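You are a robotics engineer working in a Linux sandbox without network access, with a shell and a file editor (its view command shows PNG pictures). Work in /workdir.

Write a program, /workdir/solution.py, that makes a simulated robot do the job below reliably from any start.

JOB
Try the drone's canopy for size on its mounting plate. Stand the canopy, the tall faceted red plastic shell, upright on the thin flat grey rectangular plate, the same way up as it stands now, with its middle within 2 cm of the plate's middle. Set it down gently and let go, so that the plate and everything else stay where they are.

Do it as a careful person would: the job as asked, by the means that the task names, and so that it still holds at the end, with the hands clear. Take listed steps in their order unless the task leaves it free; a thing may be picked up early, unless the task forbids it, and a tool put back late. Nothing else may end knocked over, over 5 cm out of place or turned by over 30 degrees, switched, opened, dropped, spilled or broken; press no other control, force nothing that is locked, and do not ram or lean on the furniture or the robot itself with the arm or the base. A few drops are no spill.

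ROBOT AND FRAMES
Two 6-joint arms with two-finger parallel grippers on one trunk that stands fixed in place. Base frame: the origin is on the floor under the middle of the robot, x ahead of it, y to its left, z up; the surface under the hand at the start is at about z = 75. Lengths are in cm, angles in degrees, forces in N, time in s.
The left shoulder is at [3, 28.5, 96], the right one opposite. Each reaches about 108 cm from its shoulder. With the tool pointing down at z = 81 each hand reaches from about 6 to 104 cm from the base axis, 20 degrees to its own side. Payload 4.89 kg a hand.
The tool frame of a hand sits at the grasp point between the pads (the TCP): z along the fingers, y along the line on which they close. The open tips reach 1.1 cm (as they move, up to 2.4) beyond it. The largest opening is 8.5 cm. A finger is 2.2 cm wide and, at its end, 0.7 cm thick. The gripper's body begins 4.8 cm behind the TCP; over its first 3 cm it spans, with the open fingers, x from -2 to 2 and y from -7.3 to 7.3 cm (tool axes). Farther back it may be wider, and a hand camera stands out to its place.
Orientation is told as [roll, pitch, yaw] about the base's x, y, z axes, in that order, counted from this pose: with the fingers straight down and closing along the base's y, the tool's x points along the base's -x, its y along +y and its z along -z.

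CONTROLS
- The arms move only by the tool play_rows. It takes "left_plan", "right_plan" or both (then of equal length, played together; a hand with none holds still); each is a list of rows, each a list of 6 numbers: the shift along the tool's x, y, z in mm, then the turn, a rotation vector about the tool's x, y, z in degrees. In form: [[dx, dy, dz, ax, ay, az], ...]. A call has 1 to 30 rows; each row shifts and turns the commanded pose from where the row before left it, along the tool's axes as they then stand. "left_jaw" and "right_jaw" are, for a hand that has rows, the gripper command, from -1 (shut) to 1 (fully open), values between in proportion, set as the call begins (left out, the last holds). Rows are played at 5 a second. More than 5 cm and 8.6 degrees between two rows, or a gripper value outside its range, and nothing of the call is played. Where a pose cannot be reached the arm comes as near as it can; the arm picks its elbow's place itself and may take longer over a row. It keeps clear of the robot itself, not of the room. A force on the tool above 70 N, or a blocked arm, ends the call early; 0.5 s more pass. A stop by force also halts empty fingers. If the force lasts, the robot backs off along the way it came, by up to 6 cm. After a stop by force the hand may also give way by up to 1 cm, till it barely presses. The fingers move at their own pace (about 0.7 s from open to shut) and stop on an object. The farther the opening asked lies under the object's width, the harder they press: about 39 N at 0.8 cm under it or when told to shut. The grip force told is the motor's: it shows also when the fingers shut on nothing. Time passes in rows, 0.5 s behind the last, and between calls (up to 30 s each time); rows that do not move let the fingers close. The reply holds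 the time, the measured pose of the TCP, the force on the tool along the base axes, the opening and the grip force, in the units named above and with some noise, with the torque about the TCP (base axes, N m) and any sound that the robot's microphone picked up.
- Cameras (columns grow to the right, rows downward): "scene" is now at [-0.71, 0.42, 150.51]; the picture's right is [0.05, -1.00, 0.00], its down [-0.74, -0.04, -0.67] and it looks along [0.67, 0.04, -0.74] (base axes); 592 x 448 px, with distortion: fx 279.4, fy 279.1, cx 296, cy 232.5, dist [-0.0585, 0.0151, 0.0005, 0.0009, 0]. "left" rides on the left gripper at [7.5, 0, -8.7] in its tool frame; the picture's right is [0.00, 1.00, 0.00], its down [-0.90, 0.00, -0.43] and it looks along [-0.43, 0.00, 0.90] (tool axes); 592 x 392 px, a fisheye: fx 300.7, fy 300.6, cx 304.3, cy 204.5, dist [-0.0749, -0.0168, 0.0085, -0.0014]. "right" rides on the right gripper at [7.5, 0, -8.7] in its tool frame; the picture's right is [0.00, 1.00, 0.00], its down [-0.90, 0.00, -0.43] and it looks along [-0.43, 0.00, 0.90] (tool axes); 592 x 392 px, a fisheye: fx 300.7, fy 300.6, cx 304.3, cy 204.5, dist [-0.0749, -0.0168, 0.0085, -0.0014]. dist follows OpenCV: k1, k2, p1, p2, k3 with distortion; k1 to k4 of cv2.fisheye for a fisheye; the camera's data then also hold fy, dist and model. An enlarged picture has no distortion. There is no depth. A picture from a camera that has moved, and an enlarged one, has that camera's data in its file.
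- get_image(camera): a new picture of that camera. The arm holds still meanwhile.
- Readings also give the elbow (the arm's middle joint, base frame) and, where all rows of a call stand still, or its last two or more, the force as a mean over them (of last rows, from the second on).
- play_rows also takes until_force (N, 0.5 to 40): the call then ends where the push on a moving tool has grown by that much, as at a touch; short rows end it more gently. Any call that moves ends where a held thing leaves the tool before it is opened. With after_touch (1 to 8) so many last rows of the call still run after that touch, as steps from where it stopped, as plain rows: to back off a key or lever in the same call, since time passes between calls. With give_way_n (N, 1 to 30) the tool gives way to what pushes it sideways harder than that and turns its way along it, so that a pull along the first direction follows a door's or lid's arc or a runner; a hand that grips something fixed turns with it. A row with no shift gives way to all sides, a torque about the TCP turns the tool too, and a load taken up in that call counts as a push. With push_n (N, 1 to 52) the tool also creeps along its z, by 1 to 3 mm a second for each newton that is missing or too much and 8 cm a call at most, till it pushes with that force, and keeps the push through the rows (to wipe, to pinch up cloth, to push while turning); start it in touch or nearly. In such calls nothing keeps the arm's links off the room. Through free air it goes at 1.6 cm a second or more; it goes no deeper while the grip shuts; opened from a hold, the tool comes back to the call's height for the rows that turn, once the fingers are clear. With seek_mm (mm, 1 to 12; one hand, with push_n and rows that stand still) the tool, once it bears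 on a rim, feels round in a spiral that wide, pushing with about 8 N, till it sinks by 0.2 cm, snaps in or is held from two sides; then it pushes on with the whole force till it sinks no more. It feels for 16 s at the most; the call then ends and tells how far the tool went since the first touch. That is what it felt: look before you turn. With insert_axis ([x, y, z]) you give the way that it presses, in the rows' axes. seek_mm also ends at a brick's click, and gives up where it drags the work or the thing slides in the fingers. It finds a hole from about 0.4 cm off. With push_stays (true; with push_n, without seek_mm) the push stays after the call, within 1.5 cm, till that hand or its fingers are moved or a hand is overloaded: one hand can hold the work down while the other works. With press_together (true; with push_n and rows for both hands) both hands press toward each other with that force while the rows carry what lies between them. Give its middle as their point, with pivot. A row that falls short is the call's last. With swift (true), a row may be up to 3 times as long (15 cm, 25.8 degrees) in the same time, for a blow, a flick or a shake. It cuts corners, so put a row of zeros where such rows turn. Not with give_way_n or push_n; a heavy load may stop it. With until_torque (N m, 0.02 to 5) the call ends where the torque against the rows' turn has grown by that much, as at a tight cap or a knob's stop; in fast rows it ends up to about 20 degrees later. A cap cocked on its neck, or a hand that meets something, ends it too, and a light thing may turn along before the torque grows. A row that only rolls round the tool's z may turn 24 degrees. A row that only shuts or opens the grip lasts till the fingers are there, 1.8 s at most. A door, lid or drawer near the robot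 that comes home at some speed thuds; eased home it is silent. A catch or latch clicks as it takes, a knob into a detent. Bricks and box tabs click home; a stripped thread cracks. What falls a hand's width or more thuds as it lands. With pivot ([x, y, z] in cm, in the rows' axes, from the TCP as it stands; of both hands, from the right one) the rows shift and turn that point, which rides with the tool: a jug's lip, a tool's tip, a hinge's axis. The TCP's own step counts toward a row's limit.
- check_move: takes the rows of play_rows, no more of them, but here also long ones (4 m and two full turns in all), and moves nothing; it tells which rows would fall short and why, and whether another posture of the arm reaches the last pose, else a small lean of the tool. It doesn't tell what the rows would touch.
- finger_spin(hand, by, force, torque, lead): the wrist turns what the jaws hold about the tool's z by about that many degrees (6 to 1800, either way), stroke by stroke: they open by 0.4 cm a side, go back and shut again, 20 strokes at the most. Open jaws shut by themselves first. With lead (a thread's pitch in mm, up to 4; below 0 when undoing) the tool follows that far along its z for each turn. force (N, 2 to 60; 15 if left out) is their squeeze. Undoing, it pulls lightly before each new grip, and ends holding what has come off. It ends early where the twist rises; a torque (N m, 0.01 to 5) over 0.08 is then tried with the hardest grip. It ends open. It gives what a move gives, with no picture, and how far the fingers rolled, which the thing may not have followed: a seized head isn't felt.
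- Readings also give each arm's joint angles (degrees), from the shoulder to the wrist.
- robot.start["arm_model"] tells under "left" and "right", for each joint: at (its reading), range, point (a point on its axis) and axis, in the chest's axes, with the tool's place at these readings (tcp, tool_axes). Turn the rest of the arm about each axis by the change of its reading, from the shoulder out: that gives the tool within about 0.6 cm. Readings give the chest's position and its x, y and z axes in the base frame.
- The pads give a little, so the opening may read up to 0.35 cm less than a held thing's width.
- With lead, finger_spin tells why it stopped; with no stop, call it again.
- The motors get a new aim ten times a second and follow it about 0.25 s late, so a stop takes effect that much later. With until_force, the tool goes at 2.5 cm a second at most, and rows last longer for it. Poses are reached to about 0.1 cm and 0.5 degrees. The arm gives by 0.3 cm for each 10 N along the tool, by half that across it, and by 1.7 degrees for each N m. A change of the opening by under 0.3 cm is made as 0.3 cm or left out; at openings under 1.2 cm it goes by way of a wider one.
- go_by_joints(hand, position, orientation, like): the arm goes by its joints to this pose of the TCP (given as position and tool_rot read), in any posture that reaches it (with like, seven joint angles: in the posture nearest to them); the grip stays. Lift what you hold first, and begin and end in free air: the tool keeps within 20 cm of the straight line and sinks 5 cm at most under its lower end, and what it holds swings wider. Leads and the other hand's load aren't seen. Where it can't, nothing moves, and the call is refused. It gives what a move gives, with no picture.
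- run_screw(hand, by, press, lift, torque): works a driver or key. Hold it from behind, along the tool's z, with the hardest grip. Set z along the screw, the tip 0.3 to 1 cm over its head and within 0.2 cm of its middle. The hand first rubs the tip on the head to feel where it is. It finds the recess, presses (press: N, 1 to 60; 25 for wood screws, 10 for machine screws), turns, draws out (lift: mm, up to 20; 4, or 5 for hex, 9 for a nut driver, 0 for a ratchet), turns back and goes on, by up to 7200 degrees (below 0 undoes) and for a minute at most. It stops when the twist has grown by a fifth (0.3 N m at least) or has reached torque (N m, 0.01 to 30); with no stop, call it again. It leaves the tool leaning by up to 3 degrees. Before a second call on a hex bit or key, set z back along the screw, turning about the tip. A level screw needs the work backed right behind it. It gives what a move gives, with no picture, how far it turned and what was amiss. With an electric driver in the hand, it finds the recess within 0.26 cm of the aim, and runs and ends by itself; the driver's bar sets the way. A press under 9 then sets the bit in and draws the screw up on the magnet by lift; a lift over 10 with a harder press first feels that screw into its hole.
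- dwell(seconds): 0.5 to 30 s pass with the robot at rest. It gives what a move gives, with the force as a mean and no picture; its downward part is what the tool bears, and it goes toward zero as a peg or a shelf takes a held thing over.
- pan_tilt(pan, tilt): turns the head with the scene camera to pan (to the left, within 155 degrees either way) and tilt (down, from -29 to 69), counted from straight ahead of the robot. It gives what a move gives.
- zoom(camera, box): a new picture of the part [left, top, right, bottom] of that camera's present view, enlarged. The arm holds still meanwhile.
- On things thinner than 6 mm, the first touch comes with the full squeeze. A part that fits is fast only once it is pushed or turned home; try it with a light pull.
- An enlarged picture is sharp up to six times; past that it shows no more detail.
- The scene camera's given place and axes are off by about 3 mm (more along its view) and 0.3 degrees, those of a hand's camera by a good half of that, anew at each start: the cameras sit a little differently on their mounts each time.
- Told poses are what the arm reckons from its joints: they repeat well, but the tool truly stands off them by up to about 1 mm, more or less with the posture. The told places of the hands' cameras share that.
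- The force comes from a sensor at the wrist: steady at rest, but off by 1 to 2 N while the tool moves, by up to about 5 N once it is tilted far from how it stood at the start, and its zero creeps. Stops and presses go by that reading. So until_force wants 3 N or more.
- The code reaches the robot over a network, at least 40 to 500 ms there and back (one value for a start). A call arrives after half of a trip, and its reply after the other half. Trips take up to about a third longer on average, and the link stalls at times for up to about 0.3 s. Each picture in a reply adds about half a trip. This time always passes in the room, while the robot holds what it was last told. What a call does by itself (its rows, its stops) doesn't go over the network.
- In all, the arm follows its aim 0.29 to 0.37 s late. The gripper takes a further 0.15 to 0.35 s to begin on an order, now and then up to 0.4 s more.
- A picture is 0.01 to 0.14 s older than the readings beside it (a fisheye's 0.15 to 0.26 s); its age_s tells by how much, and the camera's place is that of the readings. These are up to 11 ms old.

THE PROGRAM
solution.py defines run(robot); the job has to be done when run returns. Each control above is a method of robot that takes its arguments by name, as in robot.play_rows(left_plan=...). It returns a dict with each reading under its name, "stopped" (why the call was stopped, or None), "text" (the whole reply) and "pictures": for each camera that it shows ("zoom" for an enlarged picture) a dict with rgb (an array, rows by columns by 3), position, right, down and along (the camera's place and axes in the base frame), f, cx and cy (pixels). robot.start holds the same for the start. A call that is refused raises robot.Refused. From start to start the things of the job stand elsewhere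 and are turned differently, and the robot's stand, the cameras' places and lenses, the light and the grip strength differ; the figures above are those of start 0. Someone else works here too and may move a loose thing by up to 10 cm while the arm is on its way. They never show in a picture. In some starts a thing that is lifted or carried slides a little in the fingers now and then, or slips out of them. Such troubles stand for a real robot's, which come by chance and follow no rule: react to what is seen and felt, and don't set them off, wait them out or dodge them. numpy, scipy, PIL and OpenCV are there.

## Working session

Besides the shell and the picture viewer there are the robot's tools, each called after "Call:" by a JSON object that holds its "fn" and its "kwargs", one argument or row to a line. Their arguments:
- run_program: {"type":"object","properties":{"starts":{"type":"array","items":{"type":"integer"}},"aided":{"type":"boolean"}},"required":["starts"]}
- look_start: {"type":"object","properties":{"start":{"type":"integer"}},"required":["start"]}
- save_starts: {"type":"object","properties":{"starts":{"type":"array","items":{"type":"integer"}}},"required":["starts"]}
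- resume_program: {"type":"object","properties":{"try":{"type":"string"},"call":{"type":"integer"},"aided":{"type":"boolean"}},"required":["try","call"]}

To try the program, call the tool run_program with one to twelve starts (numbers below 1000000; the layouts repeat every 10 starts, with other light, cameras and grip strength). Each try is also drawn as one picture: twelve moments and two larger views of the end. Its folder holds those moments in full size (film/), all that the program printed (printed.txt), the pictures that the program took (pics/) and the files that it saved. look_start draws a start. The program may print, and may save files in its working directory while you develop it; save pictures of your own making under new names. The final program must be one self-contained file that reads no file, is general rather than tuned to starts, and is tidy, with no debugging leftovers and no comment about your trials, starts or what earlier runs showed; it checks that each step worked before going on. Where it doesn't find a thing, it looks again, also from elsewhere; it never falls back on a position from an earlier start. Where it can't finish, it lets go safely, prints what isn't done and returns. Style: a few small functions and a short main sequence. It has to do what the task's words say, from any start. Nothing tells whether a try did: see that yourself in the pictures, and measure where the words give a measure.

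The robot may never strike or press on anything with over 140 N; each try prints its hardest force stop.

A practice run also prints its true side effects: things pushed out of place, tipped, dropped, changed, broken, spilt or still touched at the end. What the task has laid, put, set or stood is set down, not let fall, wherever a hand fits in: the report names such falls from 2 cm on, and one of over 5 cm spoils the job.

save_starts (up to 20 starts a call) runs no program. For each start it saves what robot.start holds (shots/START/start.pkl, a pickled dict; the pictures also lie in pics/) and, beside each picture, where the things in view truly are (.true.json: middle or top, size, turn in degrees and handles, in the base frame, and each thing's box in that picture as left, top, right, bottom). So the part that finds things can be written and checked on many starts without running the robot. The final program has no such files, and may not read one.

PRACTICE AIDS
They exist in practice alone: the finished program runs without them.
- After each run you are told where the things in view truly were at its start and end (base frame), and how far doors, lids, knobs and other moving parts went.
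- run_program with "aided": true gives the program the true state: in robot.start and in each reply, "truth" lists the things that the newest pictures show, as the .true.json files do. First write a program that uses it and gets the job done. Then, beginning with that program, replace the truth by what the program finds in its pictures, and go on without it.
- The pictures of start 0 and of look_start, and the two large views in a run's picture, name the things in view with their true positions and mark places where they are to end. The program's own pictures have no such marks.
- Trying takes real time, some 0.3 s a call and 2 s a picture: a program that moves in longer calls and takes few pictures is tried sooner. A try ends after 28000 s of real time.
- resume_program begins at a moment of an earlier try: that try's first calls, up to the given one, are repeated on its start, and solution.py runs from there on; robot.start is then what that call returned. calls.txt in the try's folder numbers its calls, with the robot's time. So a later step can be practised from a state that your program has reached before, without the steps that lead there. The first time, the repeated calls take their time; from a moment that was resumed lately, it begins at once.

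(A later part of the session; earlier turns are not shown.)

```bash
cd /workdir && sed -n 420,720p solution.py; ls runs
```

```text
    standing = standing[cKDTree(standing).query(standing, 60)[0][:, -1] < 3]
    low = cloud[(local[:, 2] <= 1) & (norm(local, axis=1) < distance(canopy, plate) + 8)]
    return standing, low[cKDTree(standing[:, :2]).query(low[:, :2])[0] > 1.5]


def plan_landing(canopy, plate, standing, ground):
    """The canopy's pose on the plate: clear of what stands near and of whatever may lie flat beside it."""
    standing, flat = apply(inv(plate), standing), apply(inv(plate), ground)
    standing, flat = standing[norm(standing, axis=1) < 8], flat[norm(flat, axis=1) < 8]
    flat = flat[(abs(flat[:, :2]) - PLATE_SIZE / 2).max(1) > 0.45]
    flat[:, 2] = 1
    steps = np.arange(-1.2, 1.21, 0.1)
    shifts = [pose([x, y, 0]) for x in steps for y in steps if np.hypot(x, y) < 1.18]
    spins = [pose(rotation=turn(z=heading(canopy) - heading(plate) + yaw)) for yaw in range(-25, 26, 5)]

    def cost(landing):
        overhang = shortfall(PLATE_SIZE / 2 - abs(apply(landing, FOOT)[:, :2]), 0)
        return (overhang + 150 * shortfall(least(canopy_gaps(landing, standing)), 0.2)
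                + 6 * shortfall(least(canopy_gaps(landing, flat)), 1.5))

    return plate @ min((shift @ spin for shift in shifts for spin in spins), key=cost)


def plan_grip(canopy, landing, obstacles):
    """The canopy's pose as the closing fingers will lean it, where the hand has no room to come in straight."""
    def room(place):
        return hand_room(way_through(way_out(place @ GRIP)), SNUG_GAP, obstacles)

    def cost(lean):
        return shortfall(room(leaning(canopy, *lean)), 0.25) + norm(lean) / 12

    lean = min(itertools.product((0, 7, -7, 13, -13), [0], (0, 10, -10, 20, -20)), key=cost)
    if min(room(leaning(canopy, *lean)), room(landing)) < -0.7:
        raise Trouble("the hand has no room to take the canopy")
    return leaning(canopy, *lean)


def resting(canopy, floor, ground):
    """The canopy at the least height where its foot is neither under the floor nor in the ground's points."""
    canopy = foot_at(canopy, floor)
    local = apply(inv(canopy), ground)
    beneath = canopy_gaps(pose(), local * [1, 1, 0]) < 0.6
    return pose([0, 0, max(0, -least(-local[beneath, 2]))]) @ canopy


def make_route(start, landing, plate, ground, lift, bow, roll, pitch, yaw):
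    """The canopy's stops: up, across in a bow with the hand leaning out of it, over the landing's roomy side."""
    over = pose(0.6 * (landing - plate)[:3, 3] + [0, 0, 0.5]) @ landing
    aside = np.cross((over - start)[:3, 3], [0, 0, 1])
    aside *= bow / max(norm(aside), 4)
    side = np.sign(aside @ landing[:3, 1])
    midway = [pose(at[:3, 3] + aside, turn(z=heading(at))) for at in glide(start, over, LAST_STOP)[1:-1]]
    stops = [start, *(leaning(at, side * roll, pitch, side * yaw) for at in midway), over]
    floors = np.linspace(max(start[2, 3], plate[2, 3]), over[2, 3], len(stops))
    return [pose([0, 0, lift]) @ resting(stop, floor, ground) for stop, floor in zip(stops, floors)]


def plan_route(start, landing, plate, ground, obstacles):
    """The way to the plate that keeps the canopy low and leads round what stands in between."""
    def cost(shape):
        lift, bow, roll, pitch, _ = shape
        way = way_through(make_route(start, landing, plate, ground, *shape))[2:]
        crowding = shortfall(canopy_gaps(way, near).min(0), 1)
        crowding += 40 * shortfall(hand_room(way @ GRIP, GRIP_WIDTH, obstacles), 1.1)
        return crowding + 30 * lift + 0.3 * abs(bow) + 0.6 * roll + abs(pitch - 4)

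    near = obstacles.data[canopy_gaps(np.array([start, landing]), obstacles.data).min(0) < 5]
    lifts, bows, rolls, pitches, yaws = (0.45, 3.2), np.arange(-4, 4.1, 0.5), (0, 3, 6, 10), (4, 0), (0, 12)
    shape = min(itertools.product(lifts, bows, rolls, pitches, yaws), key=cost)
    if cost(shape) > 200:
        raise Trouble("no clear way to the plate is seen")
    return make_route(start, landing, plate, ground, *shape)


# ---------------------------------------------------------------- the arm

class Hand:
    """One arm, moved along straight lines that end at an unexpected touch."""

    def __init__(self, robot, side):
        self.robot, self.side, self.reply = robot, side, robot.start

    def read(self, name):
        return self.reply[f"{self.side}_{name}"]

    def tool(self):
        return pose(self.read("position"), turn(*self.read("tool_rot")) * turn(y=180))

    def holds(self):
        return self.read("gripper_force") > 5 and self.read("finger_gap") > 0.8

    def picture(self):
        return picture(self.robot, self.side)

    def play(self, rows, **options):
        self.reply = self.robot.play_rows(**{f"{self.side}_plan": rows}, **options)
        return self.reply["stopped"]

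    def set_gap(self, gap):
        self.play([[0] * 6] * 6, **{f"{self.side}_jaw": gap / 4.25 - 1})

    def feel_to(self, goal, step, force):
        """Go toward a pose in steps of this length; tell why the arm stopped early, if it did."""
        angle = np.degrees(attitude(inv(self.tool()) @ goal).magnitude())
        poses = glide(self.tool(), goal, 1 + int(max(distance(self.tool(), goal) / step, angle / 6)))
        steps = inv(poses[:-1]) @ poses[1:]
        rows = np.c_[10 * steps[:, :3, 3], attitude(steps).as_rotvec(degrees=True)].tolist()
        for first in range(0, len(rows), 30):
            if self.play(rows[first:first + 30], until_force=force):
                break
        return self.reply["stopped"]

    def move(self, goal, step=2.5, force=10):
        stopped = self.feel_to(goal, step, force)
        if stopped or distance(self.tool(), goal) > 0.7:
            raise Trouble(stopped or "the arm falls short of its goal")

    def touch_down(self):
        """Lower what is held till it bears on something."""
        self.feel_to(at_height(self.tool(), TABLE + GRIP_POINT[2] - 1.5), step=0.15, force=3)


class Load:
    """The canopy in the hand, watched for slides in the fingers at every stop of its route."""

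    def __init__(self, hand, canopy, route):
        self.hand, self.route, self.passed = hand, route, 0
        self.held, self.gap = inv(hand.tool()) @ canopy, hand.read("finger_gap")
        self.has_slid()
        self.first_hold = self.held

    def place(self):
        return self.hand.tool() @ self.held

    def has_slid(self):
        """See how the canopy now sits in the fingers; if their hold has changed, shut them anew first."""
        freedom, drops = BETWEEN_PADS, (0, 1)
        if not self.hand.holds() or abs(self.hand.read("finger_gap") - self.gap) > 0.15:
            self.hand.set_gap(0)
            freedom, drops = CAUGHT_ANEW, (0.5, 1.5)
        if not self.hand.holds():
            raise Trouble("the fingers do not hold the canopy")
        self.gap, before = self.hand.read("finger_gap"), self.held
        self.held = inv(self.hand.tool()) @ track_canopy(self.hand.picture(), self.place(), freedom, drops)
        return corner_shift(self.held, before) > 0.35

    def tool_at(self, stop):
        """The tool, turned as planned and shifted so that no corner of the foot hangs lower than at the stop."""
        planned, actual = apply(stop, FOOT), apply(stop @ GRIP @ self.held, FOOT)
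        return pose([*(planned - actual).mean(0)[:2], (planned - actual)[:, 2].max()]) @ stop @ GRIP

    def carry_to(self, last):
        """Go from stop to stop, making up for any slide before going on."""
        way = 1 if last > self.passed else -1
        for index in range(self.passed, last + way, way):
            for _ in range(3):
                stopped = self.hand.feel_to(self.tool_at(self.route[index]), step=0.4, force=6)
                if not self.has_slid():
                    break
            if stopped:
                raise Trouble(stopped)
            self.passed = index
            if way > 0 and corner_shift(self.held, self.first_hold) > 1.2:
                raise Trouble("the canopy has slipped far in the fingers")

    def set_down(self, landing):
        """Bring the canopy upright over its landing, lower it till it bears and see how it sits."""
        if not self.hand.feel_to(foot_at(landing, landing[2, 3] + 0.5) @ inv(self.held), step=0.2, force=3):
            self.hand.touch_down()
        self.has_slid()


# ---------------------------------------------------------------- the job

def spot_canopy(robot, last_seen=None):
    """The canopy's rough pose from the head, or else from a hand's camera, or else as last seen."""
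    for pan, camera in [(0, "scene"), (-30, "scene"), (30, "scene"), (0, "right"), (0, "left")]:
        robot.pan_tilt(pan=pan, tilt=40)
        cam = picture(robot, camera)
        for outline in red_patches(cam)[:3]:
            canopy = find_canopy([zoom_on(robot, camera, point_at(cam, outline.mean(0), TABLE + MIDDLE[2]))])
            if canopy is not None:
                return canopy
    return last_seen


def survey(hand, canopy, spread):
    """Pictures of the canopy's surroundings from a ring of places above its near side."""
    inward = 1 if hand.side == "right" else -1
    frame = pose([*canopy[:2, 3], SAFE_HEIGHT], turn(z=45 * inward))
    cams = []
    for angle in np.radians(range(60, 361, 50)):
        place = [-6 + 10 * spread * (np.cos(angle) - 1), inward * (7 * spread * np.sin(angle) - 2), 0]
        hand.move(frame @ pose(place, turn(180, -35)))
        cams.append(hand.picture())
    return cams


def hides(canopy, plate):
    return distance(canopy, plate) < 6.5


def locate(hand, canopy, plate, spread):
    """Survey pictures with the poses of the canopy and the plate; a plate that the canopy hides keeps its pose."""
    cams = survey(hand, canopy, spread)
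    canopy = find_canopy(cams)
    if canopy is None:
        raise Trouble("the canopy is not seen clearly")
    seen = find_plate(cams, canopy[:3, 3])
    if seen is None and (plate is None or not hides(canopy, plate)):
        raise Trouble("the plate is not found")
    return cams, canopy, plate if seen is None else seen


def stands_on(canopy, plate):
    """Whether the canopy is upright, at the plate's level and well within 2 cm of its middle."""
    middle = apply(inv(plate) @ canopy, MIDDLE)[0] - MIDDLE
    return norm(middle[:2]) < 1.65 and abs(middle[2]) < 0.75 and tilt(canopy) < 7


def grasp(hand, canopy, tool):
    """Go in round the canopy, seeing that it has not moved; feel on to this pose as far as there is room; shut."""
    _, back, above = way_out(tool)
    hand.move(above)
    for goal, step, force in ((back, 2.5, 8), (tool @ pose([0, 0, -1.5]), 1, 5)):
        hand.move(goal, step=step, force=force)
        if corner_shift(track_canopy(hand.picture(), canopy, STANDING), canopy) > 0.7:
            raise Trouble("the canopy has moved")
    hand.set_gap(SNUG_GAP)
    hand.feel_to(tool, step=0.15, force=3)
    hand.set_gap(0)


def check_plate(robot, plate, seen_before):
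    """Make sure that the plate has not been moved since the head first saw it."""
    if seen_before is not None:
        seen = glimpse_plate(robot, plate)
        if seen is None or norm(seen - seen_before) > 0.7:
            raise Trouble("the plate is not seen where it was")


def move_canopy(hand, canopy, plate, cams):
    """Carry the canopy onto the plate and let go; at any trouble on the way, carry it back."""
    plate_seen = None if hides(canopy, plate) else glimpse_plate(hand.robot, plate)
    standing, ground = sort_cloud(edge_cloud(cams, canopy), canopy, plate)
    landing, obstacles = plan_landing(canopy, plate, standing, ground), cKDTree(standing)
    start = plan_grip(canopy, landing, obstacles)
    route = plan_route(start, landing, plate, ground, obstacles)
    grasp(hand, canopy, start @ GRIP)
    check_plate(hand.robot, plate, plate_seen)
    load = Load(hand, start, route)
    try:
        load.carry_to(LAST_STOP - 2)
        check_plate(hand.robot, plate, plate_seen)
        load.carry_to(LAST_STOP)
        load.set_down(landing)
        if not stands_on(load.place(), plate):
            raise Trouble("the canopy has not come to rest on the plate")
    except Trouble:
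        if hand.holds():
            load.carry_to(0)
        raise
    hand.set_gap(OPEN_GAP)


def withdraw(hand):
    """Set down whatever is still held, let go and rise clear of everything."""
    if hand.holds():
        hand.touch_down()
    hand.set_gap(OPEN_GAP)
    if hand.tool()[2, 3] < TABLE + 14:
        hand.feel_to(way_out(hand.tool())[1], step=1, force=10)
    hand.feel_to(at_height(hand.tool(), max(SAFE_HEIGHT, hand.tool()[2, 3])), step=2.5, force=10)


def run(robot):
    canopy, plate, spread = spot_canopy(robot), None, 1
    if canopy is None:
        print("Not done: the canopy is not found.")
        return
    hand = Hand(robot, "right" if heading(canopy) > 0 else "left")
    withdraw(hand)
    for tries_left in reversed(range(ATTEMPTS)):
        try:
            cams, canopy, plate = locate(hand, canopy, plate, spread)
            if stands_on(canopy, plate):
                print("Done: the canopy stands on the plate.")
                return
            if tries_left:
                move_canopy(hand, canopy, plate, cams)
                canopy = plate  # the next look is aimed at the plate
            withdraw(hand)
        except (Trouble, robot.Refused) as trouble:
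            print(f"Looking again: {trouble}.")
            withdraw(hand)
            canopy, spread = spot_canopy(robot, canopy), 1 + 0.2 * (tries_left % 2)
    print("Not done: the canopy is not seen to stand on the plate.")
002_start1
003_start0
004_start0
005_start0
006_start0
007_start1
007_start2
007_start3
007_start4
007_start5
007_start6
007_start7
007_start8
008_start3
009_start0
009_start7
010_start0
010_start7
011_start10
011_start11
011_start12
011_start13
012_start11
012_start12
012_start13
012_start8
013_start11
013_start13
013_start8
014_start12
014_start13
014_start7
014_start8
015_start100
015_start101
015_start102
015_start103
015_start104
015_start105
015_start106
015_start107
015_start108
015_start109
016_start0
016_start10
016_start12
016_start15
016_start2
016_start5
017_start110
017_start111
017_start112
017_start113
017_start114
017_start115
017_start116
017_start117
018_start116
018_start118
018_start119
018_start120
018_start121
018_start122
018_start123
018_start124
019_start14
019_start16
019_start17
019_start3
019_start4
020_start125
020_start126
020_start127
020_start128
020_start129
020_start130
020_start131
020_start132
020_start133
020_start134
020_start135
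020_start136
021_start0
022_start116
022_start120
022_start130
022_start133
023_start116
024_start115
024_start116
024_start117
024_start120
024_start133
025_start104
025_start105
025_start120
025_start13
025_start130
026_start137
026_start138
026_start139
026_start140
026_start141
026_start142
026_start143
026_start144
026_start145
026_start146
027_start141
027_start147
027_start148
027_start149
027_start150
027_start151
027_start152
027_start153
027_start154
027_start155
028_start160
028_start161
028_start162
028_start163
028_start164
028_start165
028_start166
028_start167
028_start168
028_start169
028_start170
028_start171
```

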